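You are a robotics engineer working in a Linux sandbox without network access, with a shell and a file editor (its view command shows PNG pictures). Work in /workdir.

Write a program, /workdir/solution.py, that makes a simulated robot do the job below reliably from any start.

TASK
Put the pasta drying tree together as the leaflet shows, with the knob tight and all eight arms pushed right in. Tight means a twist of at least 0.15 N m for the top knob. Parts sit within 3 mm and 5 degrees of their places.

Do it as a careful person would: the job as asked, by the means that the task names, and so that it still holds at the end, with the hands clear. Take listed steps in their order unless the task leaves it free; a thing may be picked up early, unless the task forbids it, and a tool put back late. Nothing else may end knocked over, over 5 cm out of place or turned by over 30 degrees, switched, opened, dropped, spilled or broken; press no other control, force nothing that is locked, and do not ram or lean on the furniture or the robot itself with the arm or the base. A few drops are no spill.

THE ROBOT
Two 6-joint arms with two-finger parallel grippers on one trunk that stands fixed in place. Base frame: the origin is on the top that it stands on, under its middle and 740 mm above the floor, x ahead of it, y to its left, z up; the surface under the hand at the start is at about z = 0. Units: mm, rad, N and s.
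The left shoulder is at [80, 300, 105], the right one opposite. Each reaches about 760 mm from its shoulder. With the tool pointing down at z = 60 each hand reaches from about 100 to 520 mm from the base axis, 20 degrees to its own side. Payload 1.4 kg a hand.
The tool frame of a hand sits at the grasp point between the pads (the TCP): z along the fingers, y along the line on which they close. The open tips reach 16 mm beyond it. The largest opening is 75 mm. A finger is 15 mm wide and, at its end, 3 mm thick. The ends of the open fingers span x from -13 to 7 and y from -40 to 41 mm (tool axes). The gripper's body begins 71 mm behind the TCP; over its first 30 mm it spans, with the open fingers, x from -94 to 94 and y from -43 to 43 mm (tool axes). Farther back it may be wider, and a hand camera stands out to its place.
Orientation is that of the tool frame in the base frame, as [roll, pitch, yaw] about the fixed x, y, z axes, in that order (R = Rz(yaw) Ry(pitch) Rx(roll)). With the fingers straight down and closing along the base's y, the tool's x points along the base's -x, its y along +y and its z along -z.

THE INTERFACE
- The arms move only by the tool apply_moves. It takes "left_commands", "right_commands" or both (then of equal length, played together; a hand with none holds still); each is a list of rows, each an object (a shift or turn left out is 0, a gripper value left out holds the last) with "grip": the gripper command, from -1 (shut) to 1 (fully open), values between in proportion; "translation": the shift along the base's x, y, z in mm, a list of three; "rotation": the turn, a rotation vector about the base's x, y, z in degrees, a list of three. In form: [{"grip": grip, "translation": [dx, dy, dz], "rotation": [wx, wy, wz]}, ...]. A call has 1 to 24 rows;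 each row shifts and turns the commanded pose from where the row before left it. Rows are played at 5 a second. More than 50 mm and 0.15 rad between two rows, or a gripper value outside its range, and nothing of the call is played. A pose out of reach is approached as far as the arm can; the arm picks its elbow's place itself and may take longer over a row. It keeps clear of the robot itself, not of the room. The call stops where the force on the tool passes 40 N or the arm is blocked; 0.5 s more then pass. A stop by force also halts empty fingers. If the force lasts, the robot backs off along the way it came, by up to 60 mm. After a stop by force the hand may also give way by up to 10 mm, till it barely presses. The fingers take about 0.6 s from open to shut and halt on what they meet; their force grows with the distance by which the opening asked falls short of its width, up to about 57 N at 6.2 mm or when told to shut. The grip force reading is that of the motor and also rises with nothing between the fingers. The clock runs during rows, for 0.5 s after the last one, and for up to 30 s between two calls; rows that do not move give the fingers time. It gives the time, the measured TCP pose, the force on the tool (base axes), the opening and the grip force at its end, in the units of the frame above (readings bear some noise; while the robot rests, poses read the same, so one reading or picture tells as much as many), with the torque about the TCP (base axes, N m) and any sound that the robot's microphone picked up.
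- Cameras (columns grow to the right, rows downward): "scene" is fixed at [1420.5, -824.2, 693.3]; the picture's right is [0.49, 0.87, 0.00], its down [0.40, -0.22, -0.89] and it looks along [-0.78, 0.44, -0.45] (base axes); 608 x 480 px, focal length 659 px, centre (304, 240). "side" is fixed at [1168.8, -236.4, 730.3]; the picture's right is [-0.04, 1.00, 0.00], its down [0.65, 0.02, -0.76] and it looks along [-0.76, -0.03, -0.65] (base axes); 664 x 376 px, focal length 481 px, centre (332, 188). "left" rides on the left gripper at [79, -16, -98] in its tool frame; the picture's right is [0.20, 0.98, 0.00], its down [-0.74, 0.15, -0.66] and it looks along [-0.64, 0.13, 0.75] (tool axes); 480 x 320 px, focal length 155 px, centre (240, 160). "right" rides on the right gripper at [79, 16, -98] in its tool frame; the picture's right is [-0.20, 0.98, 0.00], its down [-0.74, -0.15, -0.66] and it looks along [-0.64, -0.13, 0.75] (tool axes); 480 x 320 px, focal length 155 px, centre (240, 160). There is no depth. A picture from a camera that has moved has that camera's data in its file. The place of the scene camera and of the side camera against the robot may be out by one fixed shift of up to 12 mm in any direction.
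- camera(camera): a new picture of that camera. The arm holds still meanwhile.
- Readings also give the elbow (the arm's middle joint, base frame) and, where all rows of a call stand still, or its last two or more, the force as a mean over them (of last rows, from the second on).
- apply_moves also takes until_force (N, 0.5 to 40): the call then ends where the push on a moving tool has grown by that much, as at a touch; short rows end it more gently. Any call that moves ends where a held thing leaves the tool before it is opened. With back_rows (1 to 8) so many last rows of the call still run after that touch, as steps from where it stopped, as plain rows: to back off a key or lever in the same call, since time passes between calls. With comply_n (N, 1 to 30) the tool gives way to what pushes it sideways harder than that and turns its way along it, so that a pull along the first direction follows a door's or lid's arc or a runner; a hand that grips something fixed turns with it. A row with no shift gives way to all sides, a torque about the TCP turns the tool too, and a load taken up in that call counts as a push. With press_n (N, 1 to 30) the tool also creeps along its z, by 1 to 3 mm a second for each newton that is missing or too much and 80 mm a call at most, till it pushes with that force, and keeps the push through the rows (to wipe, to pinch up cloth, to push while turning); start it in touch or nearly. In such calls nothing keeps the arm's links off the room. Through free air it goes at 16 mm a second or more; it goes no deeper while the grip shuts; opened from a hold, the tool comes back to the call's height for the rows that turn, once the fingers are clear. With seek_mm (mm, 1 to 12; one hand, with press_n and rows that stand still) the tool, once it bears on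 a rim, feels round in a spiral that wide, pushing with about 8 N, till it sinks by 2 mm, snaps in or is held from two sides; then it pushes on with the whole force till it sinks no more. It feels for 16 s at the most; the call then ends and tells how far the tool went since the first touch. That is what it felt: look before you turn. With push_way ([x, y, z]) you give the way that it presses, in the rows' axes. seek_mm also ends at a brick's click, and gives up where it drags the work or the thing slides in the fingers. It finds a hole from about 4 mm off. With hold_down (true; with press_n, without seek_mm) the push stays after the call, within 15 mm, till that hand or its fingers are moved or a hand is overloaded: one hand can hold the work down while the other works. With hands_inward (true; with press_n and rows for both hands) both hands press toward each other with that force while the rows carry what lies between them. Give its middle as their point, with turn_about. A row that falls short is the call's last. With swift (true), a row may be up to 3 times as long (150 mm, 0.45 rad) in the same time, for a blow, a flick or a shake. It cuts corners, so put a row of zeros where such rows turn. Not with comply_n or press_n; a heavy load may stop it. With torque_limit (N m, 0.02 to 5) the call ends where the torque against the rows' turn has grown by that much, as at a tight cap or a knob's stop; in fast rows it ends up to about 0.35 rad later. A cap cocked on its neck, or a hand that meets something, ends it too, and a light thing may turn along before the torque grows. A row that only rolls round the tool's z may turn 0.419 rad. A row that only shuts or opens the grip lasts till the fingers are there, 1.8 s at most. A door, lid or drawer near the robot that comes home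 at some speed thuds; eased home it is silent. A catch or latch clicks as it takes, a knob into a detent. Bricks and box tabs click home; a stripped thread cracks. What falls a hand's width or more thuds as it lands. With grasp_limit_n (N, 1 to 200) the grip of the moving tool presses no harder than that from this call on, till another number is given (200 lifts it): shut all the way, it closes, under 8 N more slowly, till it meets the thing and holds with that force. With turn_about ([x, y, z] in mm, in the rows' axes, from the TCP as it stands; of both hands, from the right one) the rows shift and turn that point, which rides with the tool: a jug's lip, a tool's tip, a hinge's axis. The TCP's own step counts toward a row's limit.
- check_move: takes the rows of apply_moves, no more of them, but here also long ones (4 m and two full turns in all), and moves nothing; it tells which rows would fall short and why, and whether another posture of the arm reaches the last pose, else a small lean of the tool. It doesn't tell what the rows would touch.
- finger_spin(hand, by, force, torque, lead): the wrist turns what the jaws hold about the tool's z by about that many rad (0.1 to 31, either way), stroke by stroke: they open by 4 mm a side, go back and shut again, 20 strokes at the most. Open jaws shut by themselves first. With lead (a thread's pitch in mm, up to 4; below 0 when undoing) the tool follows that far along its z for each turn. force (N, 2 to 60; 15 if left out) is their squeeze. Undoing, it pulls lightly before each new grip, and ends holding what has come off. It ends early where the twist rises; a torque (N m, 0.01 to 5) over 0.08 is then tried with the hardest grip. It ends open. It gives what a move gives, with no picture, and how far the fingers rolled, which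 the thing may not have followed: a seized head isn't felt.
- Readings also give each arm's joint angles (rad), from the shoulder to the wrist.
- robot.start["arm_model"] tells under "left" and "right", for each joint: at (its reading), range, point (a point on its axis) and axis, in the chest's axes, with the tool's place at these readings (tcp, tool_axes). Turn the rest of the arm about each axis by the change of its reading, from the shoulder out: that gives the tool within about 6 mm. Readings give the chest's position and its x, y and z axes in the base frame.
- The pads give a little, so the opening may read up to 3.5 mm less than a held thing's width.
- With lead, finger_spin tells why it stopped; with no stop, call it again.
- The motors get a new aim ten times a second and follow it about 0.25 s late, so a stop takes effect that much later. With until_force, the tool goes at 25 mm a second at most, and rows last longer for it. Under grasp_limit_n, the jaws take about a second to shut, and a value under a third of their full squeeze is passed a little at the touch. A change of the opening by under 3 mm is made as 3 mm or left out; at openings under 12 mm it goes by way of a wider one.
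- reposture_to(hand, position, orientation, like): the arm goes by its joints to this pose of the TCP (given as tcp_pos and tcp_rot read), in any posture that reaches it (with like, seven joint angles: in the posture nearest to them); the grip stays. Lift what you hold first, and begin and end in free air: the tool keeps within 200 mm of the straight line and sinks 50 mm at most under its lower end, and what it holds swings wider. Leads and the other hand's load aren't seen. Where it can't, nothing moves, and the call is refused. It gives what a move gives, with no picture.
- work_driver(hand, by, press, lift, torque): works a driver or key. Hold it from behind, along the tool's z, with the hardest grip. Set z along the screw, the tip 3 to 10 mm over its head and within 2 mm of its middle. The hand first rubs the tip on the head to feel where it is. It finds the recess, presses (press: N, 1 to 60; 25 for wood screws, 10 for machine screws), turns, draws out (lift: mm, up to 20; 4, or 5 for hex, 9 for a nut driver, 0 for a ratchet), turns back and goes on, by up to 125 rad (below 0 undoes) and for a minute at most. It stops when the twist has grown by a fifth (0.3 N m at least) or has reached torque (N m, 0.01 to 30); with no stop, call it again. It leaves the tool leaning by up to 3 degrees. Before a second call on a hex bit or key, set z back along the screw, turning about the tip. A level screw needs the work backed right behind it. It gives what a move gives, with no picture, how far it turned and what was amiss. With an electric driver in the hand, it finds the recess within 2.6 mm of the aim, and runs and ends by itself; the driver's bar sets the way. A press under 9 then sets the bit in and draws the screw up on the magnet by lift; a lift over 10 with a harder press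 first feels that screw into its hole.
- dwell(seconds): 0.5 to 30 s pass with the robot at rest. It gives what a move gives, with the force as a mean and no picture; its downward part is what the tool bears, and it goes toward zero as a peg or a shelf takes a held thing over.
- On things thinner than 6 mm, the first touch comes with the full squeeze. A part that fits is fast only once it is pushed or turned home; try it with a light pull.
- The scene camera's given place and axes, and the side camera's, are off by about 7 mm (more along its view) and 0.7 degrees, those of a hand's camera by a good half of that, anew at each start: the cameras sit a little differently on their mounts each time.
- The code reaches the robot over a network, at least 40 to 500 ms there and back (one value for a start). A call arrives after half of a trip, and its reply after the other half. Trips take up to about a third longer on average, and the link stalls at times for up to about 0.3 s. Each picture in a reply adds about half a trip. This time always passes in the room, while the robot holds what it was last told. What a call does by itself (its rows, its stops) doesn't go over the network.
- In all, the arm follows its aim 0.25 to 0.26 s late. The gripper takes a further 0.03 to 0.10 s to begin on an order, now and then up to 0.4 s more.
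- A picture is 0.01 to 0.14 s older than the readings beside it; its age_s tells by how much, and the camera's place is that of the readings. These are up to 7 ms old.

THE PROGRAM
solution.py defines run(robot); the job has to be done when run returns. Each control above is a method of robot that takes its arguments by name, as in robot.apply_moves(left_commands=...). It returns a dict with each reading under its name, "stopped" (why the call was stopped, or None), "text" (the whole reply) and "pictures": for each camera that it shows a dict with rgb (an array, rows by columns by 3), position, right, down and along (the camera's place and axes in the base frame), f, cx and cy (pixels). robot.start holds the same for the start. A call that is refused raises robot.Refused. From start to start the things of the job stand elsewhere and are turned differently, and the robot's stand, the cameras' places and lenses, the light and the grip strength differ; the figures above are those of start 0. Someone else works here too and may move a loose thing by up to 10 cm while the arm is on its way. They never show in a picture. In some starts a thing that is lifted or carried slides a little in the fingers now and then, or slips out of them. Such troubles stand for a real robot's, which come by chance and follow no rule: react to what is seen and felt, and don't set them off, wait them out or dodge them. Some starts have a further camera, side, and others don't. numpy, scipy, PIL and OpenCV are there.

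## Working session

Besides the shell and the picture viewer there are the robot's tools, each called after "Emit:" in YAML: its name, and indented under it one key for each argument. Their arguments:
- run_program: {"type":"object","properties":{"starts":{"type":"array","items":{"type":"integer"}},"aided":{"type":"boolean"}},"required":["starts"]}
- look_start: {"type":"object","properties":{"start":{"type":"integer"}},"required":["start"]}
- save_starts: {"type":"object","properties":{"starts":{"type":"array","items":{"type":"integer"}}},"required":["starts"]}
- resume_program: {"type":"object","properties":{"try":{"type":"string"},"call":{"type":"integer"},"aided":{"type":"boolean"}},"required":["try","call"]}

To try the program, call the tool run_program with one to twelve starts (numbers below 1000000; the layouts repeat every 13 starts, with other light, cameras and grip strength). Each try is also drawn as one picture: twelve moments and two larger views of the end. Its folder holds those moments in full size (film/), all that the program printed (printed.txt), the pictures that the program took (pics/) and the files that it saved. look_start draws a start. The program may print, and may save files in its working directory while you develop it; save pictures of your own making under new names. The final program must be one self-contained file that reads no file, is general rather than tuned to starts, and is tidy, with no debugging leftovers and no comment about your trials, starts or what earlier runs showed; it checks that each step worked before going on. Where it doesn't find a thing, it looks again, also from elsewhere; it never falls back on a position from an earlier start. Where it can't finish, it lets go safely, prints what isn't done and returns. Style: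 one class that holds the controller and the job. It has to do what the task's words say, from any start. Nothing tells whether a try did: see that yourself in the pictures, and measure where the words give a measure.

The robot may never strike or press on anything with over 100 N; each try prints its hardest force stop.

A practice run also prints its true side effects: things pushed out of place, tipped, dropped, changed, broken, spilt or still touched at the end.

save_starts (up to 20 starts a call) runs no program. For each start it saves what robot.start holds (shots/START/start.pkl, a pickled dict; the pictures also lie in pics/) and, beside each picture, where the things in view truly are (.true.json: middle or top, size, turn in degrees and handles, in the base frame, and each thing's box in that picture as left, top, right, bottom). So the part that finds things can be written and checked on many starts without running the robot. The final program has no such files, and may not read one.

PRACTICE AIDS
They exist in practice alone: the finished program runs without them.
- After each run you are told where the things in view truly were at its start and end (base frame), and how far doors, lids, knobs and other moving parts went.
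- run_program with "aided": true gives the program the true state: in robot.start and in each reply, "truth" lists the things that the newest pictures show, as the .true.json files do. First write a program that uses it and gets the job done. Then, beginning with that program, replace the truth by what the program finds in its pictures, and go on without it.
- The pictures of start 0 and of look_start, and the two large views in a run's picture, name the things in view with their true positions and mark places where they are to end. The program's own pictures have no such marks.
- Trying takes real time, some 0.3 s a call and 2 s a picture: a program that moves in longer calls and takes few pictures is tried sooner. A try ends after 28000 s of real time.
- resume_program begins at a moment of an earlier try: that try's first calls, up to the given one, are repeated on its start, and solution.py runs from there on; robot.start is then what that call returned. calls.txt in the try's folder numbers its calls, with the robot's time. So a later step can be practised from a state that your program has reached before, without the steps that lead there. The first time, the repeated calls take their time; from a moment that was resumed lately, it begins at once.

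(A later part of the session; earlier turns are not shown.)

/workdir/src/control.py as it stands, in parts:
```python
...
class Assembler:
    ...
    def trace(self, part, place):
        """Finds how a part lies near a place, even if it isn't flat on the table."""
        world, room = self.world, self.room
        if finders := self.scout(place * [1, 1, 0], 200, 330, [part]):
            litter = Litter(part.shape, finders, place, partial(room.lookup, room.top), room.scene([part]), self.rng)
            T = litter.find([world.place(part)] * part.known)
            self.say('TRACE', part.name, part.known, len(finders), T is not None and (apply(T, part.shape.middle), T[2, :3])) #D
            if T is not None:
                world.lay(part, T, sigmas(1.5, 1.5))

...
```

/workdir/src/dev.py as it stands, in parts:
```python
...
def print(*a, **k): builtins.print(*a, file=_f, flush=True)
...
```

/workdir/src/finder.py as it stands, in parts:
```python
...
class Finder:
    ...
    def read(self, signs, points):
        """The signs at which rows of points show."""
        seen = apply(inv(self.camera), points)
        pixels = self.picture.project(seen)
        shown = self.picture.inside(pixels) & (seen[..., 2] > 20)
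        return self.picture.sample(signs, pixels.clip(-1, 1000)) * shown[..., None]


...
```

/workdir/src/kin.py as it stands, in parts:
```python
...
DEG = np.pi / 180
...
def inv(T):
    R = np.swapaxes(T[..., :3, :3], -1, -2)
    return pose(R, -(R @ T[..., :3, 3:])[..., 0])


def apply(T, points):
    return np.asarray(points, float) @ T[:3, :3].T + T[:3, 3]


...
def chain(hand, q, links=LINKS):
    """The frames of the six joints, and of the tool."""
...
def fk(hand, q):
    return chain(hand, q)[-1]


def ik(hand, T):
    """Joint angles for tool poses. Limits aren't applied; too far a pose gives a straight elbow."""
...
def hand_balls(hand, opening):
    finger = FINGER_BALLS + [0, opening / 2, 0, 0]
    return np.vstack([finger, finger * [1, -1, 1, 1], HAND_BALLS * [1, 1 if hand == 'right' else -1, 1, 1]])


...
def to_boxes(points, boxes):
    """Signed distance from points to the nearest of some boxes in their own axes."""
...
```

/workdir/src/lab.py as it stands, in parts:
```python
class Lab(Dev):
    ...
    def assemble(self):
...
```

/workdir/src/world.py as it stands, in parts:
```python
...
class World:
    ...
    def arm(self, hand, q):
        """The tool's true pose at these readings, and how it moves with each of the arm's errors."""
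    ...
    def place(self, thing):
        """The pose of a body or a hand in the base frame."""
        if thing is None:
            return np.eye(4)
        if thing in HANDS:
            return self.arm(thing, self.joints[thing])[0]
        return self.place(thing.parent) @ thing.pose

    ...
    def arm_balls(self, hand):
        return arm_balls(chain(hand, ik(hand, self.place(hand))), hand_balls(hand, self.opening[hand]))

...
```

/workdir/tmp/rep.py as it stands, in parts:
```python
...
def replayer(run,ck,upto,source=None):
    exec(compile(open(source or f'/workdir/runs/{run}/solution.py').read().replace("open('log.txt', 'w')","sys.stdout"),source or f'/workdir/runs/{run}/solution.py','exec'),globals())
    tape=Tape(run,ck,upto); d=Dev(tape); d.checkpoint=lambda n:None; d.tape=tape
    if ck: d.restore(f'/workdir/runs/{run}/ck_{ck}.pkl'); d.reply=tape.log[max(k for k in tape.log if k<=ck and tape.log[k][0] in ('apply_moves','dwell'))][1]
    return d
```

```bash
cd /workdir && cat src/room.py; cat src/dev.py; cat tmp/g1.py; cat tmp/rep.py
```

```text
# ---------------------------------------------------------------- where the arms can go

JOINT_REACH = np.array([450, 420, 330, 240, 180, 110.0])


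class Room:
    """The table, what stands on it besides the parts, and the free ways between these."""

    CELL, CORNER, CELLS, TALLEST = 10.0, np.array([-400.0, -1100.0, 0.0]), (140, 160), 290
    FOOTPRINTS = (((0, 0), 75), (BASE['left'][:2], 125), (BASE['right'][:2], 125))
    LEEWAY, ELBOW_ROOM, BODY_ROOM = 5 * DEG, 12, 5

    def __init__(self, world, rng):
        self.world, self.rng = world, rng
        self.views, self.refused = [], {hand: [] for hand in HANDS}
        self.forgive()
        self.cells = self.CORNER[:2] + self.CELL * np.indices(self.CELLS).transpose(1, 2, 0)
        self.top, self.table, self.wall = None, np.zeros(self.CELLS), (EX, -200.0)
        self.set_heights(np.full(self.CELLS, self.TALLEST))

    def forgive(self):
        """Forgets the postures in which a step has failed, and the extra room that the robot has asked for."""
        self.shunned = {hand: [] for hand in HANDS}
        self.elbow_room, self.body_room = self.ELBOW_ROOM, self.BODY_ROOM

    def set_heights(self, heights):
        self.heights = heights #D
        filled = (np.arange(40) * self.CELL <= heights[..., None]) & (heights[..., None] > 0)
        self.space = (ndimage.distance_transform_edt(~filled, self.CELL) - self.CELL).astype(np.float32)

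    def lookup(self, field, points):
        cells = (points - self.CORNER[:field.ndim]) / self.CELL
        return ndimage.map_coordinates(field, np.moveaxis(cells, -1, 0), order=1, mode='nearest')

    def note(self, name, picture):
        """Keeps what a picture tells of free space: wherever table or wood shows, nothing else stands."""
        table = picture.colours['table'] > 0.5
        other = (~table & (picture.colours['wood'] < 0.5)).astype(np.uint8)
        broad = cv2.morphologyEx(other, cv2.MORPH_OPEN, np.ones((5, 5)))
        drawn = cv2.morphologyEx(broad & (picture.colours['robot'] < 0.5), cv2.MORPH_CLOSE, np.ones((21, 21)))
        free = table | ((broad | drawn) == 0)
        kinds = np.where(self.world.covered(name, picture), 0, 1 + free + table).astype(np.uint8)
        self.views.append((name, self.world.joints.get(name), picture.f, picture.centre, kinds))

    def with_leaflet(self, heights, solid, rim, facing):
        """Heights in which the leaflet leans back from its lower edge; that is sought among some cells."""
        edges = (shift(*self.cells[rim].T)[:, None] @ rz(facing + np.arange(-30, 31, 2) * DEG)).reshape(-1, 4, 4)
        strip = np.transpose(grid((8, 16, 30), np.arange(-200, 201, 25), 0))
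        behind, before = (self.lookup(solid * 1.0, carry(edges, k * strip)[..., :2]).mean(1) for k in (-1, 1))
        self.leaflet_fit = (behind - before).max(), edges[(behind - before).argmax()] #D
        if np.max(behind - before, initial=0) < 0.7:
            return heights
        edge = edges[np.argmax(behind - before)]
        ahead, aside = np.moveaxis((self.cells - edge[:2, 3]) @ edge[:2, :2], -1, 0)
        slope, near = np.clip(24 - 2 * ahead, 0, self.TALLEST), np.abs(ahead + 5) < 145
        heights = np.where(near & (np.abs(aside) < 185), slope, heights)
        return np.where(near & (np.abs(aside) < 350), np.minimum(heights, slope), heights)

    def votes(self, levels):
        """For each cell and level, how many noted pictures show it blocked, before wood and before the table."""
        voxels = np.concatenate([np.repeat(self.cells[:, :, None], len(levels), 2),
                                 np.broadcast_to(levels[:, None], self.CELLS + (len(levels), 1))], -1)
        votes = np.zeros((4,) + voxels.shape[:3], np.int16)
        for name, q, f, centre, kinds in self.views:
            camera = self.world.cameras[name].pose
            seen = apply(inv(camera if q is None else self.world.arm(name, q)[0] @ camera), voxels)
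            pixels = np.rint(centre + f * seen[..., :2] / np.maximum(seen[..., 2:], 1e-3))
            shown = (seen[..., 2] > 30) & np.all((pixels >= 0) & (pixels < kinds.shape[::-1]), -1)
            shown &= (norm(seen) < 750) | (q is None)
            kind = np.zeros(shown.shape, np.uint8)
            kind[shown] = kinds[tuple(pixels[shown].astype(int).T[::-1])]
            votes += kind == np.arange(4)[:, None, None, None]
        return votes[1:]

    def outline(self, green):
        """How far each cell lies inside the table's top, given those that show its colour."""
        labels, _ = ndimage.label(ndimage.binary_closing(green, np.ones((5, 5))))
        near = labels[(norm(self.cells - [150, -150]) < 250) & (labels > 0)]
        corners = np.int32(hull(np.argwhere(labels == np.bincount(near, minlength=1).argmax())[:, ::-1]))
        return ndimage.distance_transform_edt(cv2.fillConvexPoly(np.zeros(self.CELLS, np.uint8), corners, 1), self.CELL)

    def remap(self):
        """Carves the fixed obstacles out of all noted pictures. The table's outline is taken from the first ones,
        which look down from high enough to tell it from the walls."""
        levels = np.arange(0, self.TALLEST, 20)
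        blocked, wood, table = self.votes(levels)
        green = ndimage.binary_opening(table[..., 0] > 0.5 * (wood + blocked)[..., 0], np.ones((3, 3)))
        if self.top is None:
            self.top = self.outline(green)
        top, standing = self.top > 0, wood + table <= 0.2 * blocked
        spots = self.cells[top]
        front = unit(np.linalg.eigh(np.cov(spots.T))[1][:, 0])
        front = min((rz(a)[:2, :2] @ front * np.sign(front[0]) for a in np.arange(-12, 13) * DEG),
                    key=lambda way: np.ptp(spots @ way))
        depth, side = self.cells @ front - min(spots @ front), front[::-1] * [-1, 1]
        inside = np.minimum(self.cells @ side - min(spots @ side), max(spots @ side) - self.cells @ side)
        behind = (depth < 400) & (inside > 0)
        own = np.any([norm(self.cells - centre) < radius for centre, radius in self.FOOTPRINTS], 0)
        solid = ndimage.binary_opening(standing[..., 0] & ~own & (top | behind), np.ones((5, 5)))
        # A glossy thing mirrors the table at its foot, and shows only higher up.
        glossy = (standing & (blocked > 1))[..., :4].any(2) & ~own & behind & (inside > 70)
        bodies = solid | ndimage.binary_opening(glossy, np.ones((5, 5)))
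        overhang = ndimage.binary_dilation(bodies, np.ones((11, 11))) & ~own
        standing &= solid[..., None] | (overhang[..., None] & (blocked > 1))
        standing = ndimage.binary_opening(standing, np.ones((3, 3, 1)))
        heights = np.minimum((standing * (levels + 20)).max(2), self.TALLEST)
        rim = solid & (depth > 150) & ndimage.binary_dilation(green, iterations=2)
        heights = self.with_leaflet(heights, solid, rim, np.arctan2(front[1], front[0]))
        self.wall = np.r_[front, 0], min(spots @ front)
        self.set_heights(heights)
        self.table = ndimage.distance_transform_edt(top & ~own & (heights == 0), self.CELL) - self.CELL

    def scene(self, skip=()):
        return [(part.shape, self.world.place(part)) for part in self.world.parts if part not in skip]

    @staticmethod
    def own_room(hand, q, carried):
        """The distance from an arm to the trunk and the other base, and from what it carries to its own shoulder."""
        frames = chain(hand, q)
        centres, radii = arm_balls(frames, carried)
        fixed = [(np.eye(4), capsule) for capsule in TRUNK] + [(pose(p=BASE[OTHER[hand]]), c) for c in PLINTH]
        own = [(pose(p=BASE[hand]), capsule) for capsule in PLINTH] + list(zip(frames, SHOULDER))
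        return np.min([(to_segment(centres[:, some], *np.moveaxis(carry(T, np.array([a, b], float)), -2, 0))
                        - 0.8 * radii[some]).min(1) - r
                       for some, capsules in ((slice(None), fixed), (slice(len(carried)), own))
                       for T, (a, b, r) in capsules], 0)

    def rooms(self, hand, q, carried, scene, others=()):
        """The room round an arm at these joint angles: of the hand and of the links to the things about, to the
        robot's body, and to other balls. With no scene, only the robot counts."""
        if len(q) > 400:
            return np.concatenate([self.rooms(hand, part, carried, scene, others)
                                   for part in np.array_split(q, len(q) // 400 + 1)])
        centres, radii = arm_balls(chain(hand, q), carried)
        things, arm = np.full((2,) + centres.shape[:2], 999.0)
        if scene is not None:
            things = np.min([centres[..., 2], self.lookup(self.space, centres) - 3,
                             centres @ self.wall[0] - self.wall[1] - 10], 0)
        flat, sizes = centres.reshape(-1, 3), np.tile(radii, len(q))
        squares = dot(flat, flat)

        def within(middle, reach):
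            return np.flatnonzero(squares - 2 * flat @ middle + middle @ middle < (sizes + reach + 45) ** 2)
        for shape, T in scene or ():
            near = within(apply(T, shape.middle), shape.radius)
            things.flat[near] = np.minimum(things.flat[near], to_boxes(apply(inv(T), flat[near]), shape.boxes))
        for at, extents in others:
            for some in np.array_split(np.arange(len(at)), len(at) // 24 + 1):
                middle = at[some].mean(0)
                near = within(middle, max(norm(at[some] - middle) + extents[some]) + self.elbow_room)
                apart = (distances(at[some], flat[near]) - extents[some, None]).min(0)
                arm.flat[near] = np.minimum(arm.flat[near], apart - self.elbow_room)
        body = self.own_room(hand, q, carried)
        if (close := body < 45).any():
            read = self.world.rough_readings(hand, fk(hand, q[close]))
            body[close] = np.minimum(self.own_room(hand, read, carried),
                                     self.own_room(hand, read + self.world.errors[hand][World.OFFSET], carried) + 5)
        body = 2 * (body - self.body_room)
        for refused in self.refused[hand]:
            body = np.minimum(body, norm((q - refused) * JOINT_REACH) - 25)
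        things, n = things - radii, len(carried)
        return np.stack([things[:, :n].min(1), things[:, n:].min(1), body, (arm - radii).min(1)], 1).clip(None, 45)

    def route(self, start, goal, free, margin=22.0):
        """Joint angles to go by, in straight stretches that keep clear; None if there is no way."""
        ends = np.array([start, goal])
        at_ends = free(ends)

        def passable(a, b):
            q = np.linspace(a, b, int(norm((b - a) * JOINT_REACH) / 14) + 2)
            away = distances(q * JOINT_REACH, ends * JOINT_REACH)[..., None]
            wanted = np.minimum(margin, (np.minimum(at_ends, 0.6 * at_ends) - 1.5 + 0.08 * away).min(1))
            return np.all(free(q[::5]) > wanted[::5]) and np.all(free(q) > wanted)
        if passable(start, goal):
            return ends
        for count, spread in ((150, 0.25), (400, 0.45), (900, 0.7)):
            share = np.clip(self.rng.uniform(-0.4, 1.4, (count, 1)), 0, 1)
            nodes = start + share * (goal - start) + spread * self.rng.uniform(0.3, 1.2, (count, 1)) * (
                self.rng.standard_normal((count, 6)) * [0.7, 0.7, 0.9, 1, 1, 1] - [0, 0.6, 0.4, 0, 0, 0])
            nodes = nodes[leeway(nodes) > 1.5 * self.LEEWAY]
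            nodes = np.vstack([ends, nodes[free(nodes).min(1) > margin][:160]])
            lengths = distances(nodes * JOINT_REACH, nodes * JOINT_REACH) + 30
            proven = set()
            for _ in range(count):
                costs, before = dijkstra(lengths, indices=0, return_predecessors=True)
                if np.isinf(costs[1]):
                    break
                path = [1]
                while path[-1]:
                    path.append(before[path[-1]])
                for step in zip(path, path[1:]):
                    if step not in proven and not passable(*nodes[list(step)]):
                        lengths[step] = lengths[step[::-1]] = 0
                        break
                    proven.add(step)
                else:
                    return nodes[path[::-1]]
        return None

    def viewpoints(self, hand, target, near, far, liking, count=9000):
        """Joint angles from which the hand's camera shows a point, best first. liking rates the camera's place."""
        rng, mount = self.rng, self.world.cameras[hand].pose
        away = unit(rng.standard_normal((count, 3)))
        away[:, 2] = np.abs(away[:, 2]) * 1.15 - 0.15
        away, distance = unit(away), rng.uniform(near, far, count)
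        ray = unit(np.stack([rng.uniform(-0.8, 0.8, count), rng.uniform(-0.7, -0.3, count), np.ones(count)], 1))

        def frame(z, hint):
            x = unit(np.cross(hint, z))
            return pose(np.stack([x, np.cross(z, x), z], -1))
        camera = moved(frame(-away, rng.standard_normal((count, 3))) @ inv(frame(ray, EY)),
                       target + away * distance[:, None])
        q = ik(hand, camera @ inv(mount))
        keep = (leeway(q) > 1.6 * self.LEEWAY) & (q[:, 2] > 38 * DEG)
        cost = (2 * (distance - near) / (far - near) + ray[:, 0] ** 2 - liking(away)
                + norm((q - self.world.joints[hand]) * JOINT_REACH) / 900)[keep]
        return q[keep][np.argsort(cost)]


import builtins, pickle, time, os, sys, traceback, copy
_f = open('log.txt', 'w')
np.set_printoptions(precision=2, suppress=True, linewidth=200, legacy='1.25')
def print(*a, **k): builtins.print(*a, file=_f, flush=True)
U = np.array([1, 1, 1, 57.3, 57.3, 57.3])
NAMES={'lower cross foot':'lower foot','upper cross foot':'upper foot','pasta tree post':'post','pale hub':'pale hub','dark hub':'dark hub','spacer collar':'collar','top knob':'knob','drying arm':'dowel'}

class Spy:
    """logs all calls"""
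    def __init__(self, robot):
        self.robot = robot; self.start = robot.start; self.log = []; self.shots = []; self.plays = []; self.n = 0; self.truth = robot.start.get('truth'); self.owner = None; self.Refused = robot.Refused; self.t = 0; self.wall = 0
    def __getattr__(self, name):
        if name.startswith('__'): raise AttributeError(name)
        def f(**kw):
            t0 = time.time(); r = getattr(self.robot, name)(**kw); self.n += 1; self.wall += time.time() - t0
            if r.get('truth'): self.truth = r['truth']
            self.t = r.get('time', self.t)
            self.log.append((self.n, name, {k: v for k, v in r.items() if k not in ('pictures', 'text')}))
            extra = [l for l in r['text'].split('\n') if l and not l.startswith(('left_', 'right_', 'time', 'chest', 'taken', 'every row')) and 'joints allow' not in l]
            if r.get('stopped') or (extra and name != 'camera'): print('  |', self.n, name, r.get('stopped'), extra)
            if name == 'camera':
                w = self.owner.world; p = r['pictures'][kw['camera']]
                self.shots.append(dict(p, rgb=cv2.imencode('.jpg', np.asarray(p['rgb'])[..., ::-1], [1, 93])[1], cam=kw['camera'], n=self.n, joints=dict(w.joints), opening=dict(w.opening), truth=r.get('truth')))
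            return r
        return f

class DevPickler(pickle.Pickler):
    def persistent_id(self, o):
        if isinstance(o, type) and globals().get(o.__name__) is o and o.__name__ in ('Shape', 'Body', 'World', 'Room', 'Picture', 'Spy', 'Dev'): return o.__name__
    def reducer_override(self, o):
        if type(o).__name__ in ('Shape', 'Body', 'World', 'Room', 'Picture'): return object.__new__, (type(o),), o.__dict__
        return NotImplemented
class DevUnpickler(pickle.Unpickler):
    def persistent_load(self, n): return globals()[n]

class Dev(Assembler):
    def __init__(self, robot):
        spy = Spy(robot); super().__init__(spy); spy.owner = self; self.t0 = time.time(); self.c0 = time.process_time()
    def say(self, *a):
        print('[%d #%d t=%.0f]' % (self.robot.n, len(self.robot.shots), self.robot.t), *a)
        if a[0] == 'STEP' and self.explored: self.checkpoint(self.robot.n)
    def noted(self, c, s):
        W = self.world; shot = self.robot.shots[-1]
        shot['camera'] = W.place(W.cameras[c]); shot['parts'] = [(p.name, W.place(p), p in s, W.fits.get(p)) for p in W.parts]
        for e in W.events: self.say('   event', c, *e)
        return s
    def look(self, *cameras):
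        return set().union(*[self.noted(c, Assembler.look(self, c)) for c in cameras])
    def chart(self, c, p):
        return self.noted(c, super().chart(c, p))
    def checkpoint(self, tag):
        state = {k: v for k, v in self.__dict__.items() if k not in ('robot', 'reply', 't0', 'c0')}
        R = self.room; keep = R.views, R.space; R.dev = None; R.views, R.space = [(*v[:4], cv2.imencode('.png', v[4])[1]) for v in R.views], None
        G = {p.shape: p.shape.grasps for p in self.world.bodies if p.shape}
        for s in G: s.grasps = None
        with open(f'ck_{tag}.pkl', 'wb') as f: DevPickler(f).dump((state, self.robot.n))
        R.views, R.space = keep
        for s in G: s.grasps = G[s]
    def restore(self, path):
        fresh = self.world; state, n = DevUnpickler(open(path, 'rb')).load(); self.__dict__.update(state); self.robot.n = n
        for a, b in zip(self.world.bodies, fresh.bodies): a.shape = b.shape; a.__dict__.setdefault('strayed', not a.found and a.play.any())
        self.room.__dict__.setdefault('top', None); self.room.set_heights(self.room.heights); self.room.views = [(*v[:4], cv2.imdecode(v[4], 0)) for v in self.room.views]
    def save(self):
        self.say('END wall %.0f robot %.0f cpu %.0f' % (time.time() - self.t0, self.robot.wall, time.process_time() - self.c0))
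        pickle.dump({'log': self.robot.log, 'shots': self.robot.shots, 'start': self.robot.start}, open('log.pkl', 'wb'))
    def true(self, name):
        return [(t['centre'], t['yaw'], t.get('tilt')) for t in self.robot.truth or () if NAMES.get(t['name']) == name]
    def truth_in(self, hub, socket):
        h = [t for t in self.robot.truth or () if NAMES.get(t['name']) == hub.name]
        if not h: return ''
        c = np.array(h[0]['centre']); e = (self.world.place(hub) @ socket @ shift(z=70))[:3, 3]
        t = min((t for t in self.robot.truth if t['name'] == 'drying arm'), key=lambda t: norm(np.array(t['centre']) - e), default=None)
        return t and 'TRUE %.1f tilt %s' % (114 - norm(np.array(t['centre']) - c), t['tilt'])

RESUME = None
def run(robot):
    d = Dev(robot)
    try:
        if RESUME: d.restore(RESUME)
        d.assemble()
    except Exception:
        print(traceback.format_exc())
    finally:
        d.save()
exec(open('/workdir/tmp/rep.py').read())
import io,contextlib
d=replayer('041_start40',1124,1175); W=d.world
lost=[x for x in W.dowels if not x.found][0]; T0=W.place(lost)
P=[]; op=d.play
def play(hand,c,vetted=True):
    P.append((d.robot.n,hand,c,d.room.scene(),W.opening[hand])); return op(hand,c,vetted)
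d.play=play; d.say=lambda *a:None
try: d.assemble()
except Stop as e: print(e)
for n,hand,c,scene,o in P:
    q=np.array([ik(hand,W.arm(hand,x)[0]) for x in c])
    a=d.room.rooms(hand,q,hand_balls(hand,o),scene)[:,:2].min(1); b=d.room.rooms(hand,q,hand_balls(hand,o),[(lost.shape,T0)])[:,:2].min(1)
    print(n,hand,len(c),'scene %.0f at %d'%(a.min(),a.argmin()),'lost arm %.0f at %d'%(b.min(),b.argmin()))
"""exact offline replay of a dev run from a checkpoint: d=replayer(run,ck,upto[,source]); d.assemble() raises Stop at call upto"""
exec(open('/workdir/tools_dev.py').read())
import glob
class Stop(BaseException): pass
class Tape:
    Refused=KeyError
    def __init__(s,run,n,upto):
        s.run=run; L=pickle.load(open(f'/workdir/runs/{run}/log.pkl','rb')); s.start=L['start']; s.log={k:(name,r) for k,name,r in L['log']}; s.shots={x['n']:x for x in L['shots']}; s.n=n; s.upto=upto; s.args={}
        s.files=sorted((f for f in glob.glob(f'/workdir/runs/{run}/pics/*.png') if '/000_' not in f),key=lambda f:int(f.split('/')[-1].split('_')[0])); s.order={x['n']:i for i,x in enumerate(L['shots'])}
        s.lines={int(l.split()[1]):l for l in open(f'/workdir/runs/{run}/log.txt') if l.startswith('  | ')}
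    def __getattr__(s,name):
        if name.startswith('__'): raise AttributeError(name)
        def f(**kw):
            s.n+=1; s.args[s.n]=kw
            if s.n>s.upto or s.log[s.n][0]!=name: raise Stop((s.n,name,s.log.get(s.n,[0])[0]))
            r=dict(s.log[s.n][1],text=s.lines.get(s.n,''))
            if name=='camera': r['pictures']={kw['camera']:dict(s.shots[s.n],rgb=cv2.imread(s.files[s.order[s.n]])[...,::-1].copy())}
            return r
        return f
def replayer(run,ck,upto,source=None):
    exec(compile(open(source or f'/workdir/runs/{run}/solution.py').read().replace("open('log.txt', 'w')","sys.stdout"),source or f'/workdir/runs/{run}/solution.py','exec'),globals())
    tape=Tape(run,ck,upto); d=Dev(tape); d.checkpoint=lambda n:None; d.tape=tape
    if ck: d.restore(f'/workdir/runs/{run}/ck_{ck}.pkl'); d.reply=tape.log[max(k for k in tape.log if k<=ck and tape.log[k][0] in ('apply_moves','dwell'))][1]
    return d
```

```bash
cd /workdir && sed -i 's/T = litter.find(\[world.place(part)\] \* part.known)/T = litter.find([world.place(part)] if part.known else [])/' src/job.py src/control.py && grep -n "\] \* " src/*.py | grep -v "^src/x\|^src/dev\|^src/lab" | head -40; cat tmp/tr.py; cat tmp/sh.py; cat tmp/ed.py
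```

```text
src/control.py:141:        stops += [marks[-1]] * 2
src/control.py:212:        self.send(hand, [{'grip': float(np.clip(opening / 37.5 - 1, -1, 1))}] * 2, self.aim[hand], grasp_limit_n=force)
src/control.py:340:        likely = [last] * root.strayed + hints
src/finder.py:106:        wood = colours[colour] * over * (0.35 + 0.65 * stray)
src/finder.py:107:        edge = picture.edges.max(0) * cv2.dilate(colours[colour] * over, np.ones((3, 3)))
src/finder.py:108:        return np.float32(np.dstack([wood - 2 * colours['table'] * stray, cv2.GaussianBlur(edge, (0, 0), 1)]))
src/job.py:22:        others = [self.world.arm_balls(OTHER[hand])] * (self.bracing == OTHER[hand])
src/job.py:245:        return [hand] + [OTHER[hand]] * watched
src/kin.py:127:    c = (np.sum(A[..., :3, :3] * B[..., :3, :3], (-1, -2)) - 1) / 2
src/kin.py:178:    r = norm(wrist[..., :2]) - LINKS[1, 0] - LINKS[4, 2] * np.sin(pitch)
src/kin.py:179:    z = wrist[..., 2] - LINKS[1, 2] - LINKS[4, 2] * np.cos(pitch)
src/kin.py:269:    return (boxes[:, None, 0] + boxes[:, None, 1] * np.transpose(grid(*[(-1, 1)] * 3))).reshape(-1, 3)
src/picture.py:63:        return camera[:2, 3] + rays[..., :2] * (camera[2, 3] - height) / np.maximum(-rays[..., 2:], 1e-3)
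src/picture.py:93:        normals = unit(np.einsum('nij,nj->ni', lens, self.steps))[:, ::-1] * [1, -1]
src/picture.py:131:        profile = picture.sample(picture.image, pixels[:, None] + along[:, None] * normals[:, None])
src/picture.py:138:        inner = pixels + (offset - np.outer((1.5, 3), self.outer))[..., None] * normals
src/room.py:97:        depth, side = self.cells @ front - min(spots @ front), front[::-1] * [-1, 1]
src/shapes.py:36:            self.edge(*apply(side, [(half, -half, 0), (half, half, 0)]), T[:3, 2], side[:3, 0] * (-1 if hole else 1))
src/shapes.py:52:            self.edges.append([T[:3, 3] + radius * R[:, 0], R[:, 1] * 2 * np.pi * radius / n,
src/shapes.py:85:        self.planes = np.array([np.vstack([s] + [s[:1]] * (size - len(s))) for s in self.solids])
src/world.py:89:        bent = q + e[self.OFFSET] + e[self.FLEX] * load + e[self.PLAY] * lean + e[self.SLOP]
# tr.py RUN from to : readings per call
exec(open('/workdir/tools_dev.py').read())
d=pickle.load(open(f'/workdir/runs/{sys.argv[1]}/log.pkl','rb')); a,b=map(int,sys.argv[2:4]); hs=sys.argv[4:] or HANDS; last={}
np.set_printoptions(precision=0,suppress=True)
for n,name,r in d['log']:
    if a<=n<=b and name=='apply_moves':
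        s=''
        for h in hs:
            q=ik(h,read_pose(r,h))
            if h not in last or np.abs(q-last[h][0]).max()>.003 or abs(r[h+'_gripper_width']-last[h][1])>1: s+=' %s p%s q%s F%s w%.0f'%(h[0].upper(),np.array(r[h+'_tcp_pos']),q/DEG,np.array(r[h+'_ft_force']),r[h+'_gripper_width'])
            last[h]=q,r[h+'_gripper_width']
        print(n,'t%.0f'%r['time'],' '.join(s.replace('.','').split()))
# sh.py RUN shot... : montage with model overlay (red = seen, blue = not)
exec(open('/workdir/tools_dev.py').read())
d=pickle.load(open(f'/workdir/runs/{sys.argv[1]}/log.pkl','rb'))
W=World(d['start'],np.random.default_rng(0)); SH={b.name:b.shape for b in W.bodies if b.shape}
import os; K=float(os.environ.get('K',1.3)); ims=[]
for i in map(int,sys.argv[2:]):
    s=d['shots'][i-1]; im=cv2.resize(cv2.imdecode(s['rgb'],1),None,fx=K,fy=K,interpolation=cv2.INTER_CUBIC)
    txt=[]
    for name,T,seen,fit in s.get('parts',()):
        sh=SH[name]
        if not len(sh.edges) or os.environ.get('RAW'): continue
        X=inv(s['camera'])@T; eye=inv(X)[:3,3]; P=sh.contours(eye)[0]; P=P[~sh.hides(eye,P)][::2]; c=apply(X,P); c=c[c[:,2]>20]
        for u in (np.array([s['cx'],s['cy']])+s['f']*c[:,:2]/c[:,2:])*K:
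            if abs(u).max()<3000: cv2.circle(im,tuple(int(x) for x in u),0,(0,0,255) if seen else (255,0,0),-1)
        if fit and name!='dowel': txt.append('%s%s'%(name,fit))
    print(i,s['cam'],'call',s['n'],*txt)
    cv2.putText(im,'%d %s'%(i,s['cam']),(4,16),0,.55,(0,255,255),2); ims.append(im)
h=max(i.shape[0] for i in ims); w=max(i.shape[1] for i in ims); ims=[np.pad(i,((0,h-i.shape[0]),(0,w-i.shape[1]),(0,0))) for i in ims]
n=min(len(ims),int(os.environ.get('C',2))); ims+=[0*ims[0]]*(-len(ims)%n)
cv2.imwrite('/workdir/tmp/m.png',np.vstack([np.hstack(ims[i:i+n]) for i in range(0,len(ims),n)]))
def sub(f,a,b,n=1):
    f='/workdir/src/'+f+'.py'; s=open(f).read(); assert s.count(a)==n,(f,a,s.count(a)); open(f,'w').write(s.replace(a,b))
def add(f,b): open('/workdir/src/'+f+'.py','a').write(b)
```

```bash
cd /workdir && grep -n "" runs/041_start40/log.txt | awk -F: '$1>0' | tail -n +1 | grep -n "STEP check" ; sed -n '/STEP check/,$p' runs/041_start40/log.txt | cut -c1-220 | head -60; ls runs/041_start40 | head -50
```

```text
395:395:[1112 #335 t=2576] STEP check the arms 1
[1112 #335 t=2576] STEP check the arms 1
[1124 #340 t=2606] CHECK ('pale hub', 0) 0 4 17.5 
[1124 #340 t=2606] CHECK ('pale hub', 1) 5 0 16.1 
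[1124 #340 t=2606] CHECK ('pale hub', 2) 2 0 14.5 
[1124 #340 t=2606] CHECK ('pale hub', 3) 3 0 13.8 
[1124 #340 t=2606] CHECK ('dark hub', 0) 5 0 16.8 
[1124 #340 t=2606] CHECK ('dark hub', 1) 4 0 14.9 
[1124 #340 t=2606] CHECK ('dark hub', 2) 3 0 17.5 
[1124 #340 t=2606] CHECK ('dark hub', 3) 2 0 14.8 
[1124 #340 t=2606] STEP push in arm 8 3
[1128 #344 t=2606] SEARCH dowel [ 323.53 -170.79    0.  ] False
[1138 #349 t=2630] TRACE dowel False 4 False
[1138 #349 t=2630] SEARCH dowel [ 377.63 -168.35   15.  ] False
[1148 #354 t=2657] TRACE dowel False 4 False
[1148 #354 t=2657] SEARCH dowel [ 15.47 -93.36  15.  ] False
[1164 #359 t=2695] TRACE dowel False 4 False
[1164 #359 t=2695] SEARCH dowel [ 400. -100.    0.] False
[1164 #359 t=2695] SEARCH dowel [ 200. -100.    0.] False
[1167 #360 t=2715] SEARCH dowel [ 400. -300.    0.] False
[1167 #360 t=2715] SEARCH dowel [ 200. -300.    0.] False
[1170 #361 t=2735] SEARCH dowel [200. 100.   0.] False
[1172 #362 t=2741] SEARCH dowel [ 600. -300.    0.] False
  | 1175 apply_moves None ['heard: thud, thud, thud, thud']
[1176 #363 t=2763] SEARCH dowel [   0. -100.    0.] False
[1181 #364 t=2781] SEARCH dowel [ 400. -500.    0.] False
[1185 #365 t=2800] SEARCH dowel [  0. 100.   0.] False
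[1187 #366 t=2806] SEARCH dowel [ 600. -500.    0.] False
[1189 #367 t=2809] SEARCH dowel [ 800. -500.    0.] False
[1192 #368 t=2819] SEARCH dowel [ 600. -700.    0.] False
[1194 #369 t=2823] FAILURE the dowel isn't to be found
[1194 #369 t=2823] STEP push in arm 8 4
[1199 #370 t=2838]    event scene found dowel 0.99 False [ 555.55 -181.47    6.  ]
[1206 #377 t=2838] SEARCH lower foot [ 592.42 -278.86   15.  ] False
[1209 #378 t=2852] SEARCH lower foot [ 598.4 -288.8   15. ] False
[1211 #379 t=2855] SEARCH lower foot [ 400. -100.    0.] False
[1213 #380 t=2860] SEARCH lower foot [ 200. -100.    0.] False
[1215 #381 t=2865] SEARCH lower foot [ 400. -300.    0.] False
[1217 #382 t=2869] SEARCH lower foot [200. 100.   0.] False
[1219 #383 t=2876] SEARCH lower foot [ 200. -300.    0.] False
[1221 #384 t=2881] SEARCH lower foot [ 600. -300.    0.] False
[1223 #385 t=2888] SEARCH lower foot [   0. -100.    0.] False
[1229 #386 t=2904] SEARCH lower foot [ 400. -500.    0.] False
[1229 #386 t=2904] SEARCH lower foot [  0. 100.   0.] False
[1232 #387 t=2923] SEARCH lower foot [ 600. -500.    0.] False
[1237 #388 t=2943] SEARCH lower foot [ 800. -500.    0.] False
[1239 #389 t=2947] SEARCH lower foot [ 600. -700.    0.] False
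[1241 #390 t=2952] FAILURE the lower foot isn't to be found
[1241 #390 t=2952] STEP push in arm 8 5
[1254 #398 t=2968] SEARCH lower foot [ 592.33 -279.3    15.  ] False
[1256 #399 t=2981] SEARCH lower foot [ 598.58 -288.92   15.  ] False
[1258 #400 t=2984]    event right nudged dowel (0.56, 152) (0.78, 156) [ 2.02  0.03  0.84 -0.   -0.55  0.  ]
[1258 #400 t=2984] SEARCH lower foot [ 400. -100.    0.] False
[1260 #401 t=2988] SEARCH lower foot [ 200. -100.    0.] False
[1262 #402 t=2993] SEARCH lower foot [ 400. -300.    0.] False
[1264 #403 t=2997] SEARCH lower foot [200. 100.   0.] False
[1266 #404 t=3004] SEARCH lower foot [ 200. -300.    0.] False
[1268 #405 t=3009] SEARCH lower foot [ 600. -300.    0.] False
[1270 #406 t=3015] SEARCH lower foot [   0. -100.    0.] False
[1276 #407 t=3035] SEARCH lower foot [ 400. -500.    0.] False
[1276 #407 t=3035] SEARCH lower foot [  0. 100.   0.] False
calls.txt
ck_106.pkl
ck_1060.pkl
ck_1112.pkl
ck_1124.pkl
ck_1194.pkl
ck_1241.pkl
ck_1288.pkl
ck_1335.pkl
ck_136.pkl
ck_1380.pkl
ck_180.pkl
ck_218.pkl
ck_257.pkl
ck_32.pkl
ck_323.pkl
ck_43.pkl
ck_573.pkl
ck_618.pkl
ck_661.pkl
ck_711.pkl
ck_778.pkl
ck_78.pkl
ck_831.pkl
ck_936.pkl
ck_985.pkl
film
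film.png
log.pkl
log.txt
pics
printed.txt
solution.py
```

```bash
cd /workdir && ./py tmp/tr.py 041_start40 1160 1180; sed -n '1168,1180p' runs/041_start40/calls.txt | cut -c1-200; cat > tmp/g3.py <<'EOF'
exec(open('/workdir/tmp/rep.py').read())
import io,contextlib
d=replayer('041_start40',1124,1175); W=d.world
lost=[x for x in W.dowels if not x.found][0]; T0=W.place(lost)
P=[]; op=d.play
def play(hand,c,vetted=True):
    P.append((d.robot.n,hand,c,[(p.name,p.shape,W.place(p)) for p in W.parts],W.opening[hand],W.joints[hand].copy())); return op(hand,c,vetted)
d.play=play; d.say=lambda *a:None
try: d.assemble()
except Stop as e: print(e)
np.set_printoptions(precision=0,suppress=True)
print('lost',T0[:3,3], 'post',W.place(W.part['post'])[:3,3])
for n,hand,c,scene,o,q0 in P[-3:]:
    print(n,hand,len(c))
    q=np.array([ik(hand,W.arm(hand,x)[0]) for x in c])
    cen,rad=arm_balls(chain(hand,q),hand_balls(hand,o))
    tree=[(nm,s,T) for nm,s,T in scene if nm!='rack']+[('LOST',lost.shape,T0)]
    D=np.array([to_boxes(apply(inv(T),cen.reshape(-1,3)),s.boxes).reshape(len(q),-1)-rad for nm,s,T in tree])
    for i in range(len(q)):
        k,b=np.unravel_index(D[:,i].argmin(),D[:,i].shape)
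        if D[k,i,b]<60: print('  ',i,q[i]/DEG,fk(hand,q[i])[:3,3],tree[k][0],tree[k][2][:3,3],'ball',b,'of',len(rad),cen[i,b],'r%.0f'%rad[b],'d %.0f'%D[k,i,b])
EOF
./py tmp/g3.py
```

```text
1160 t2689 L p[439 26 395] q[-18 16 56 49 43 -74] F[-1 0 1] w46 R p[ 71 -39 91] q[ 70 -17 131 47 -13 70] F[-1 1 2] w46
1163 t2695 R p[ 73 -107 85] q[ 87 -3 117 70 5 15] F[ 2 -4 -1] w46
1166 t2715 R p[172 -73 77] q[ 90 -2 126 55 28 -58] F[2 0 2] w46
1169 t2735 R p[ 185 -222 98] q[ 71 -16 133 73 27 -25] F[0 2 1] w46
1171 t2741 L p[244 154 71] q[-12 9 118 71 24 -66] F[ 1 -0 2] w46
1173 t2753 R p[156 -18 328] q[ 54 -17 86 61 -35 -9] F[-3 -1 -4] w46
1174 t2759 R p[ 494 -172 332] q[ 8 8 67 51 -13 48] F[-4 1 -5] w46
1175 t2763 R p[ 523 -338 70] q[-17 39 70 66 -20 89] F[1 2 1] w46
1177 t2773 R p[443 -97 537] q[26 -2 60 33 10 79] F[ 2 -0 4] w46
1178 t2778 R p[ 67 -45 153] q[ 68 -9 111 68 -21 47] F[4 2 1] w46
1180 t2781 R p[ 57 -117 94] q[ 70 -13 125 70 -10 52] F[2 3 1] w46
1168 2731.5 s check_move
1169 2735.2 s apply_moves
1170 2735.7 s camera
1171 2740.9 s apply_moves
1172 2741.3 s camera
1173 2752.9 s apply_moves
1174 2758.6 s apply_moves
1175 2763.3 s apply_moves
1176 2763.7 s camera
1177 2772.6 s apply_moves
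1178 2778.3 s apply_moves
1179 2778.8 s check_move
1180 2781.1 s apply_moves
  | 1175 apply_moves None ["  | 1175 apply_moves None ['heard: thud, thud, thud, thud']"]
(1176, 'camera', 'camera')
lost [ 324. -171.  222.] post [378. -92.   2.]
1167 right 11
   0 [ 88.  -3. 127.  57.  29. -57.] [179. -85.  82.] dowel [ 281. -109.  277.] ball 63 of 79 [ 180. -146.  205.] r20 d 47
   1 [ 87.  -4. 127.  58.  28. -55.] [181. -97.  82.] dowel [ 281. -109.  277.] ball 63 of 79 [ 180. -158.  205.] r20 d 51
   3 [ 80.  -9. 129.  65.  27. -43.] [ 190. -151.   89.] dowel [ 281. -109.  277.] ball 75 of 79 [ 97. -83. 294.] r48 d 58
   4 [ 77. -12. 131.  69.  27. -36.] [ 190. -180.   94.] dowel [ 281. -109.  277.] ball 75 of 79 [109. -96. 297.] r48 d 44
   5 [ 73. -14. 132.  72.  27. -30.] [ 187. -204.   97.] dowel [ 281. -109.  277.] ball 75 of 79 [ 117. -108.  300.] r48 d 34
   6 [ 72. -15. 132.  74.  27. -27.] [ 185. -217.   99.] dowel [ 281. -109.  277.] ball 75 of 79 [ 121. -114.  302.] r48 d 30
   7 [ 71. -16. 133.  74.  27. -25.] [ 183. -224.  100.] dowel [ 281. -109.  277.] ball 75 of 79 [ 123. -118.  303.] r48 d 28
   8 [ 71. -16. 133.  75.  27. -25.] [ 183. -225.  100.] dowel [ 281. -109.  277.] ball 75 of 79 [ 124. -118.  303.] r48 d 28
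   9 [ 71. -16. 133.  75.  27. -25.] [ 183. -225.  100.] dowel [ 281. -109.  277.] ball 75 of 79 [ 124. -118.  303.] r48 d 28
   10 [ 71. -16. 133.  75.  27. -25.] [ 183. -225.  100.] dowel [ 281. -109.  277.] ball 75 of 79 [ 124. -118.  303.] r48 d 28
1170 left 15
   4 [-14.   6.  76.  56.  32. -59.] [418.  90. 299.] dowel [359.   4. 279.] ball 14 of 79 [396. 123. 293.] r6 d 53
   5 [-13.   5.  83.  58.  30. -57.] [405. 105. 261.] dowel [359.   4. 279.] ball 11 of 79 [386. 128. 252.] r4 d 54
   6 [-13.   7.  90.  60.  28. -60.] [390. 112. 201.] dowel [359.   4. 279.] ball 63 of 79 [310. 107. 312.] r20 d 25
   7 [-12.   8.  97.  62.  27. -61.] [362. 121. 159.] dowel [359.   4. 279.] ball 63 of 79 [303. 107. 282.] r20 d 20
   8 [-12.   8. 104.  64.  26. -62.] [329. 131. 122.] dowel [359.   4. 279.] ball 63 of 79 [292. 109. 252.] r20 d 34
   9 [-12.   8. 111.  67.  24. -64.] [292. 143.  92.] dowel [359.   4. 279.] ball 63 of 79 [277. 112. 224.] r20 d 60
1172 right 38
   0 [ 72. -17. 130.  72.  28. -27.] [ 193. -205.  109.] dowel [ 281. -109.  277.] ball 75 of 79 [ 121. -117.  315.] r48 d 35
   1 [ 73. -17. 129.  71.  29. -29.] [ 197. -191.  115.] dowel [ 281. -109.  277.] ball 76 of 79 [ 116. -117.  287.] r40 d 40
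   2 [ 76. -17. 125.  68.  30. -33.] [ 201. -162.  129.] dowel [ 281. -109.  277.] ball 52 of 79 [ 187. -131.  212.] r15 d 41
   3 [ 79. -18. 121.  65.  31. -38.] [ 202. -124.  151.] dowel [ 281. -109.  277.] ball 52 of 79 [ 180. -104.  236.] r15 d 22
   4 [ 80. -18. 117.  63.  26. -39.] [193. -96. 164.] dowel [ 281. -109.  277.] ball 52 of 79 [175. -87. 252.] r15 d 25
   5 [ 77. -18. 113.  64.  17. -34.] [182. -89. 169.] dowel [ 281. -109.  277.] ball 52 of 79 [179. -88. 259.] r15 d 20
   6 [ 74. -18. 109.  65.   8. -31.] [169. -77. 179.] dowel [ 281. -109.  277.] ball 52 of 79 [179. -86. 268.] r15 d 21
   7 [ 72. -18. 106.  65.  -1. -27.] [157. -63. 195.] dowel [ 281. -109.  277.] ball 52 of 79 [178. -82. 280.] r15 d 24
   8 [ 69. -18. 102.  65.  -9. -24.] [145. -50. 215.] dowel [ 281. -109.  277.] ball 52 of 79 [176. -79. 295.] r15 d 30
   9 [ 66. -18.  98.  66. -18. -20.] [133. -39. 240.] dowel [ 281. -109.  277.] ball 52 of 79 [173. -77. 311.] r15 d 41
   10 [ 64. -18.  94.  66. -27. -16.] [121. -31. 269.] dowel [ 281. -109.  277.] ball 42 of 79 [164. -64. 306.] r12 d 55
   14 [ 49. -15.  81.  60. -28.  -8.] [206. -19. 350.] dowel [ 281. -109.  277.] ball 63 of 79 [ 155. -146.  335.] r20 d 52
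   15 [ 45. -14.  78.  58. -23.  -7.] [245. -30. 367.] dowel [ 281. -109.  277.] ball 63 of 79 [ 177. -147.  345.] r20 d 51
   16 [ 41. -14.  75.  56. -18.  -6.] [282. -47. 385.] dowel [ 281. -109.  277.] ball 63 of 79 [ 198. -152.  356.] r20 d 60
   23 [14.  2. 64. 53. -9. 31.] [ 454. -151.  373.] knob [378. -92. 294.] ball 63 of 79 [ 317. -143.  374.] r20 d 54
   24 [ 11.   6.  64.  53. -11.  40.] [ 475. -161.  354.] knob [378. -92. 294.] ball 63 of 79 [ 341. -139.  373.] r20 d 41
   25 [  7.  10.  64.  53. -13.  49.] [ 496. -174.  334.] knob [378. -92. 294.] ball 63 of 79 [ 369. -140.  372.] r20 d 32
   26 [  4.  13.  63.  54. -15.  59.] [ 516. -190.  314.] knob [378. -92. 294.] ball 63 of 79 [ 400. -146.  372.] r20 d 36
   27 [  0.  17.  63.  54. -17.  68.] [ 535. -209.  294.] dowel [ 458. -148.  221.] ball 24 of 79 [ 529. -209.  266.] r2 d 42
   28 [ -3.  21.  63.  54. -19.  77.] [ 553. -231.  274.] dowel [ 458. -148.  221.] ball 24 of 79 [ 544. -226.  247.] r2 d 37
   29 [ -6.  24.  62.  55. -21.  86.] [ 569. -256.  253.] dowel [ 458. -148.  221.] ball 27 of 79 [ 553. -249.  233.] r2 d 53
   31 [-12.  32.  67.  60. -19.  89.] [ 556. -308.  144.] dowel [ 458. -148.  221.] ball 63 of 79 [ 537. -257.  270.] r20 d 53
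   32 [-15.  36.  69.  64. -19.  88.] [ 538. -328.   99.] dowel [ 458. -148.  221.] ball 63 of 79 [ 541. -280.  227.] r20 d 60
```

```bash
cd /workdir && sed -n 125,279p src/kin.py
```

```text
def gap(A, B):
    """Distance and angle between poses."""
    c = (np.sum(A[..., :3, :3] * B[..., :3, :3], (-1, -2)) - 1) / 2
    return norm(A[..., :3, 3] - B[..., :3, 3]), np.arccos(np.clip(c, -1, 1))


def grid(*values):
    """All combinations of the values, as one flat array for each."""
    return [g.ravel() for g in np.meshgrid(*values, indexing='ij')]


def circle(n):
    return np.arange(n) * 2 * np.pi / n


# ---------------------------------------------------------------- the arms

# Joints: azimuth, shoulder, elbow, wrist pitch, wrist yaw, roll.
BASE = {'left': np.array([60.0, 300.0, 0.0]), 'right': np.array([60.0, -300.0, 0.0])}
LINKS = np.array([(0, 0, 0), (20, 0, 105), (0, 0, 264), (-60, 0, 245), (0, 0, 74), (0, 0, 0)], float)
AXES = (2, 1, 1, 1, 0, 2)
TOOL = np.array([44.0, 0.0, 166.3])
Q_LOW = np.array([-2.58, -1.0, 0.30, -1.535, -1.53, -2.059])
Q_HIGH = np.array([2.58, 2.05, 3.05, 1.535, 1.53, 2.059])
STIFFNESS = 1000 * np.array([80, 80, 80, 10, 10, 10.0])
FRICTION, LOAD_FRICTION = np.array([0.32, 0.53, 0.75, 0.7, 0.65, 0.55]), np.array([0, 7, 6, 33, 33, 0]) / 1e5
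SAG = np.array([0, -0.2, -0.2, 0, 0, 0]) * DEG
MASSES = ((1, 1.4, (0, 0, 132)), (2, 1.0, (-30, 0, 122)), (3, 0.45, (0, 0, 37)), (4, 0.4, (0, 0, 0)),
          (5, 0.7, (9, 0, 71)))


def chain(hand, q, links=LINKS):
    """The frames of the six joints, and of the tool."""
    q = np.asarray(q)
    frames = [pose(p=BASE[hand])]
    for i, axis in enumerate(AXES):
        step = (rx, ry, rz)[axis](q[..., i])
        step[..., :3, 3] = links[i]
        frames.append(frames[-1] @ step)
    return frames[1:] + [frames[-1] @ pose(p=TOOL)]


def fk(hand, q):
    return chain(hand, q)[-1]


def ik(hand, T):
    """Joint angles for tool poses. Limits aren't applied; too far a pose gives a straight elbow."""
    R = T[..., :3, :3]
    wrist = T[..., :3, 3] - R @ TOOL - BASE[hand]
    azimuth = np.arctan2(wrist[..., 1], wrist[..., 0])
    L = rz(-azimuth)[..., :3, :3] @ R
    pitch = np.arctan2(L[..., 0, 2], L[..., 2, 2]) % (2 * np.pi)
    r = norm(wrist[..., :2]) - LINKS[1, 0] - LINKS[4, 2] * np.sin(pitch)
    z = wrist[..., 2] - LINKS[1, 2] - LINKS[4, 2] * np.cos(pitch)
    upper, fore = norm(LINKS[2:4])
    bend = np.arccos(np.clip((r * r + z * z - upper ** 2 - fore ** 2) / (2 * upper * fore), -1, 1))
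    shoulder = np.arctan2(r, z) - np.arctan2(fore * np.sin(bend), upper + fore * np.cos(bend))
    elbow = bend - np.arctan2(LINKS[3, 0], LINKS[3, 2])
    return np.stack([azimuth, shoulder, elbow, wrap(pitch - shoulder - elbow),
                     np.arcsin(np.clip(-L[..., 1, 2], -1, 1)), np.arctan2(L[..., 1, 0], L[..., 1, 1])], -1)


def leeway(q):
    """How far the joints are from their nearest limit."""
    return np.minimum(q - Q_LOW, Q_HIGH - q).min(-1)


def screws(frames):
    """The small move, in the base frame, that each joint makes per rad."""
    axes = np.array([F[:3, a] for F, a in zip(frames, AXES)])
    return np.vstack([np.cross([F[:3, 3] for F in frames[:6]], axes).T, axes.T])


def torques(frames, point, force, joints=6):
    """What a force at a point asks of the joints, in N mm."""
    return np.r_[force, np.cross(point, force)] @ screws(frames) * (np.arange(6) < joints)


def weight_torques(frames):
    return sum(torques(frames, apply(frames[i], at), -9.81 * mass * EZ, i + 1) for i, mass, at in MASSES)


def friction(hand, q):
    """How far each joint stays behind its command."""
    return (FRICTION + LOAD_FRICTION * np.abs(weight_torques(chain(hand, q)))) * DEG


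def read_pose(reply, hand):
    return pose(Rotation.from_euler('xyz', reply[hand + '_tcp_rot']).as_matrix(), reply[hand + '_tcp_pos'])


# The arm as balls (x, y, z, radius), for a finger and by the frame that carries them.
FINGER_BALLS = np.array([(x, r, z, r) for z, r, xs in (
    (14.5, 1.6, (-5, 0.5, 5.5)), (6, 2.2, (-13, -4, 5)), (-4, 3, (-21, -8, 4)), (-15, 4.2, (-31, -14, 3)),
    (-27, 6.5, (-38, -19, 1)), (-40, 9, (-49, -25, -2)), (-56, 12, (-60, -32, -5)),
    (-64, 11, (-82,))) for x in xs])
HAND_BALLS = np.array([(x, y, -82, 15) for x in (-80, -44, -14) for y in (-35, -12, 12, 35)]
                      + [(-44, 0, z, 33) for z in (-105, -135, -165)]
                      + [(5, 4, -140, 12), (27, 8, -132, 12), (48, 12, -124, 12), (66, 15, -116, 12),
                         (85, 18, -106, 20)], float)
LINK_BALLS = {1: np.array([(0, 0, z, 50) for z in (20, 80, 140, 200, 264)], float),
              2: np.array([(-45, -30, 20, 54), (-45, 30, 20, 54), (-48, 0, 70, 55), (-52, 0, 115, 54),
                           (-56, 0, 160, 53), (-59, 0, 205, 52), (-60, 0, 245, 48)], float),
              3: np.array([(0, 0, 35, 40), (-35, 0, 74, 38), (-72, 0, 74, 38)], float)}

# The trunk with its pole, and an arm's base, as capsules (one end, other end, radius).
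TRUNK = (((0, 0, 35), (0, 0, 37), 56), ((0, 0, 62), (0, 0, 82), 40), ((27, 0, 22), (-211, 0, 699), 26))
PLINTH = (((0, 0, 21), (5, 0, 100), 57), ((0, -72, 45), (0, 72, 45), 47))
SHOULDER = (((0, 0, 48), (31, 0, 100), 45), ((-10, 0, 25), (-63, 0, 247), 56))
STAND_BALLS = np.array([(0, 0, 25, 45), (0, 0, 68, 45)] + [(25 - 0.34 * z, 0, z, 28) for z in range(100, 700, 25)]
                       + [(60, y, z, 55) for y in (-300, 300) for z in (20, 70)], float)


def carry(T, balls):
    """Where balls are that these poses carry."""
    return balls[:, :3] @ np.swapaxes(T[..., :3, :3], -1, -2) + T[..., None, :3, 3]


def hand_balls(hand, opening):
    finger = FINGER_BALLS + [0, opening / 2, 0, 0]
    return np.vstack([finger, finger * [1, -1, 1, 1], HAND_BALLS * [1, 1 if hand == 'right' else -1, 1, 1]])


def arm_balls(frames, carried):
    """The centres and radii of an arm's balls, beginning with those that the tool carries."""
    groups = [(frames[6], carried)] + [(frames[i], balls) for i, balls in LINK_BALLS.items()]
    return np.concatenate([carry(*group) for group in groups], -2), np.concatenate([b[:, 3] for _, b in groups])


def to_segment(points, a, b):
    """Distance from points (stack, n, 3) to segments (stack, 3)."""
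    run, offset = (b - a)[..., None, :], points - a[..., None, :]
    along, length = (offset @ np.swapaxes(run, -1, -2))[..., 0], dot(run, run)
    share = np.clip(along / length, 0, 1)
    return np.sqrt(np.abs(dot(offset, offset) - share * (2 * along - share * length)))


def distances(a, b):
    """Distances between two sets of points."""
    return np.sqrt(np.abs(dot(a, a)[..., None] + dot(b, b) - 2 * a @ b.T))


def box_corners(boxes):
    return (boxes[:, None, 0] + boxes[:, None, 1] * np.transpose(grid(*[(-1, 1)] * 3))).reshape(-1, 3)


def to_boxes(points, boxes):
    """Signed distance from points to the nearest of some boxes in their own axes."""
    nearest = np.inf
    for middle, half in boxes:
        x, y, z = (np.abs(points[..., i] - middle[i]) - half[i] for i in range(3))
        outside = np.sqrt(np.maximum(x, 0) ** 2 + np.maximum(y, 0) ** 2 + np.maximum(z, 0) ** 2)
        nearest = np.minimum(nearest, outside + np.minimum(np.maximum(np.maximum(x, y), z), 0))
    return nearest
```

```bash
cd /workdir && K=1.5 C=2 ./py tmp/sh.py 041_start40 360 361 362 363
```

```text
360 right call 1167 lower foot(np.float64(0.04), 347) upper foot(np.float64(0.3), 105)
361 right call 1170 lower foot(np.float64(0.35), 138) upper foot(np.float64(0.07), 98) post(np.float64(0.17), 419) pale hub(np.float64(0.78), 88)
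362 left call 1172
363 right call 1176 upper foot(np.float64(0.0), 114)
```

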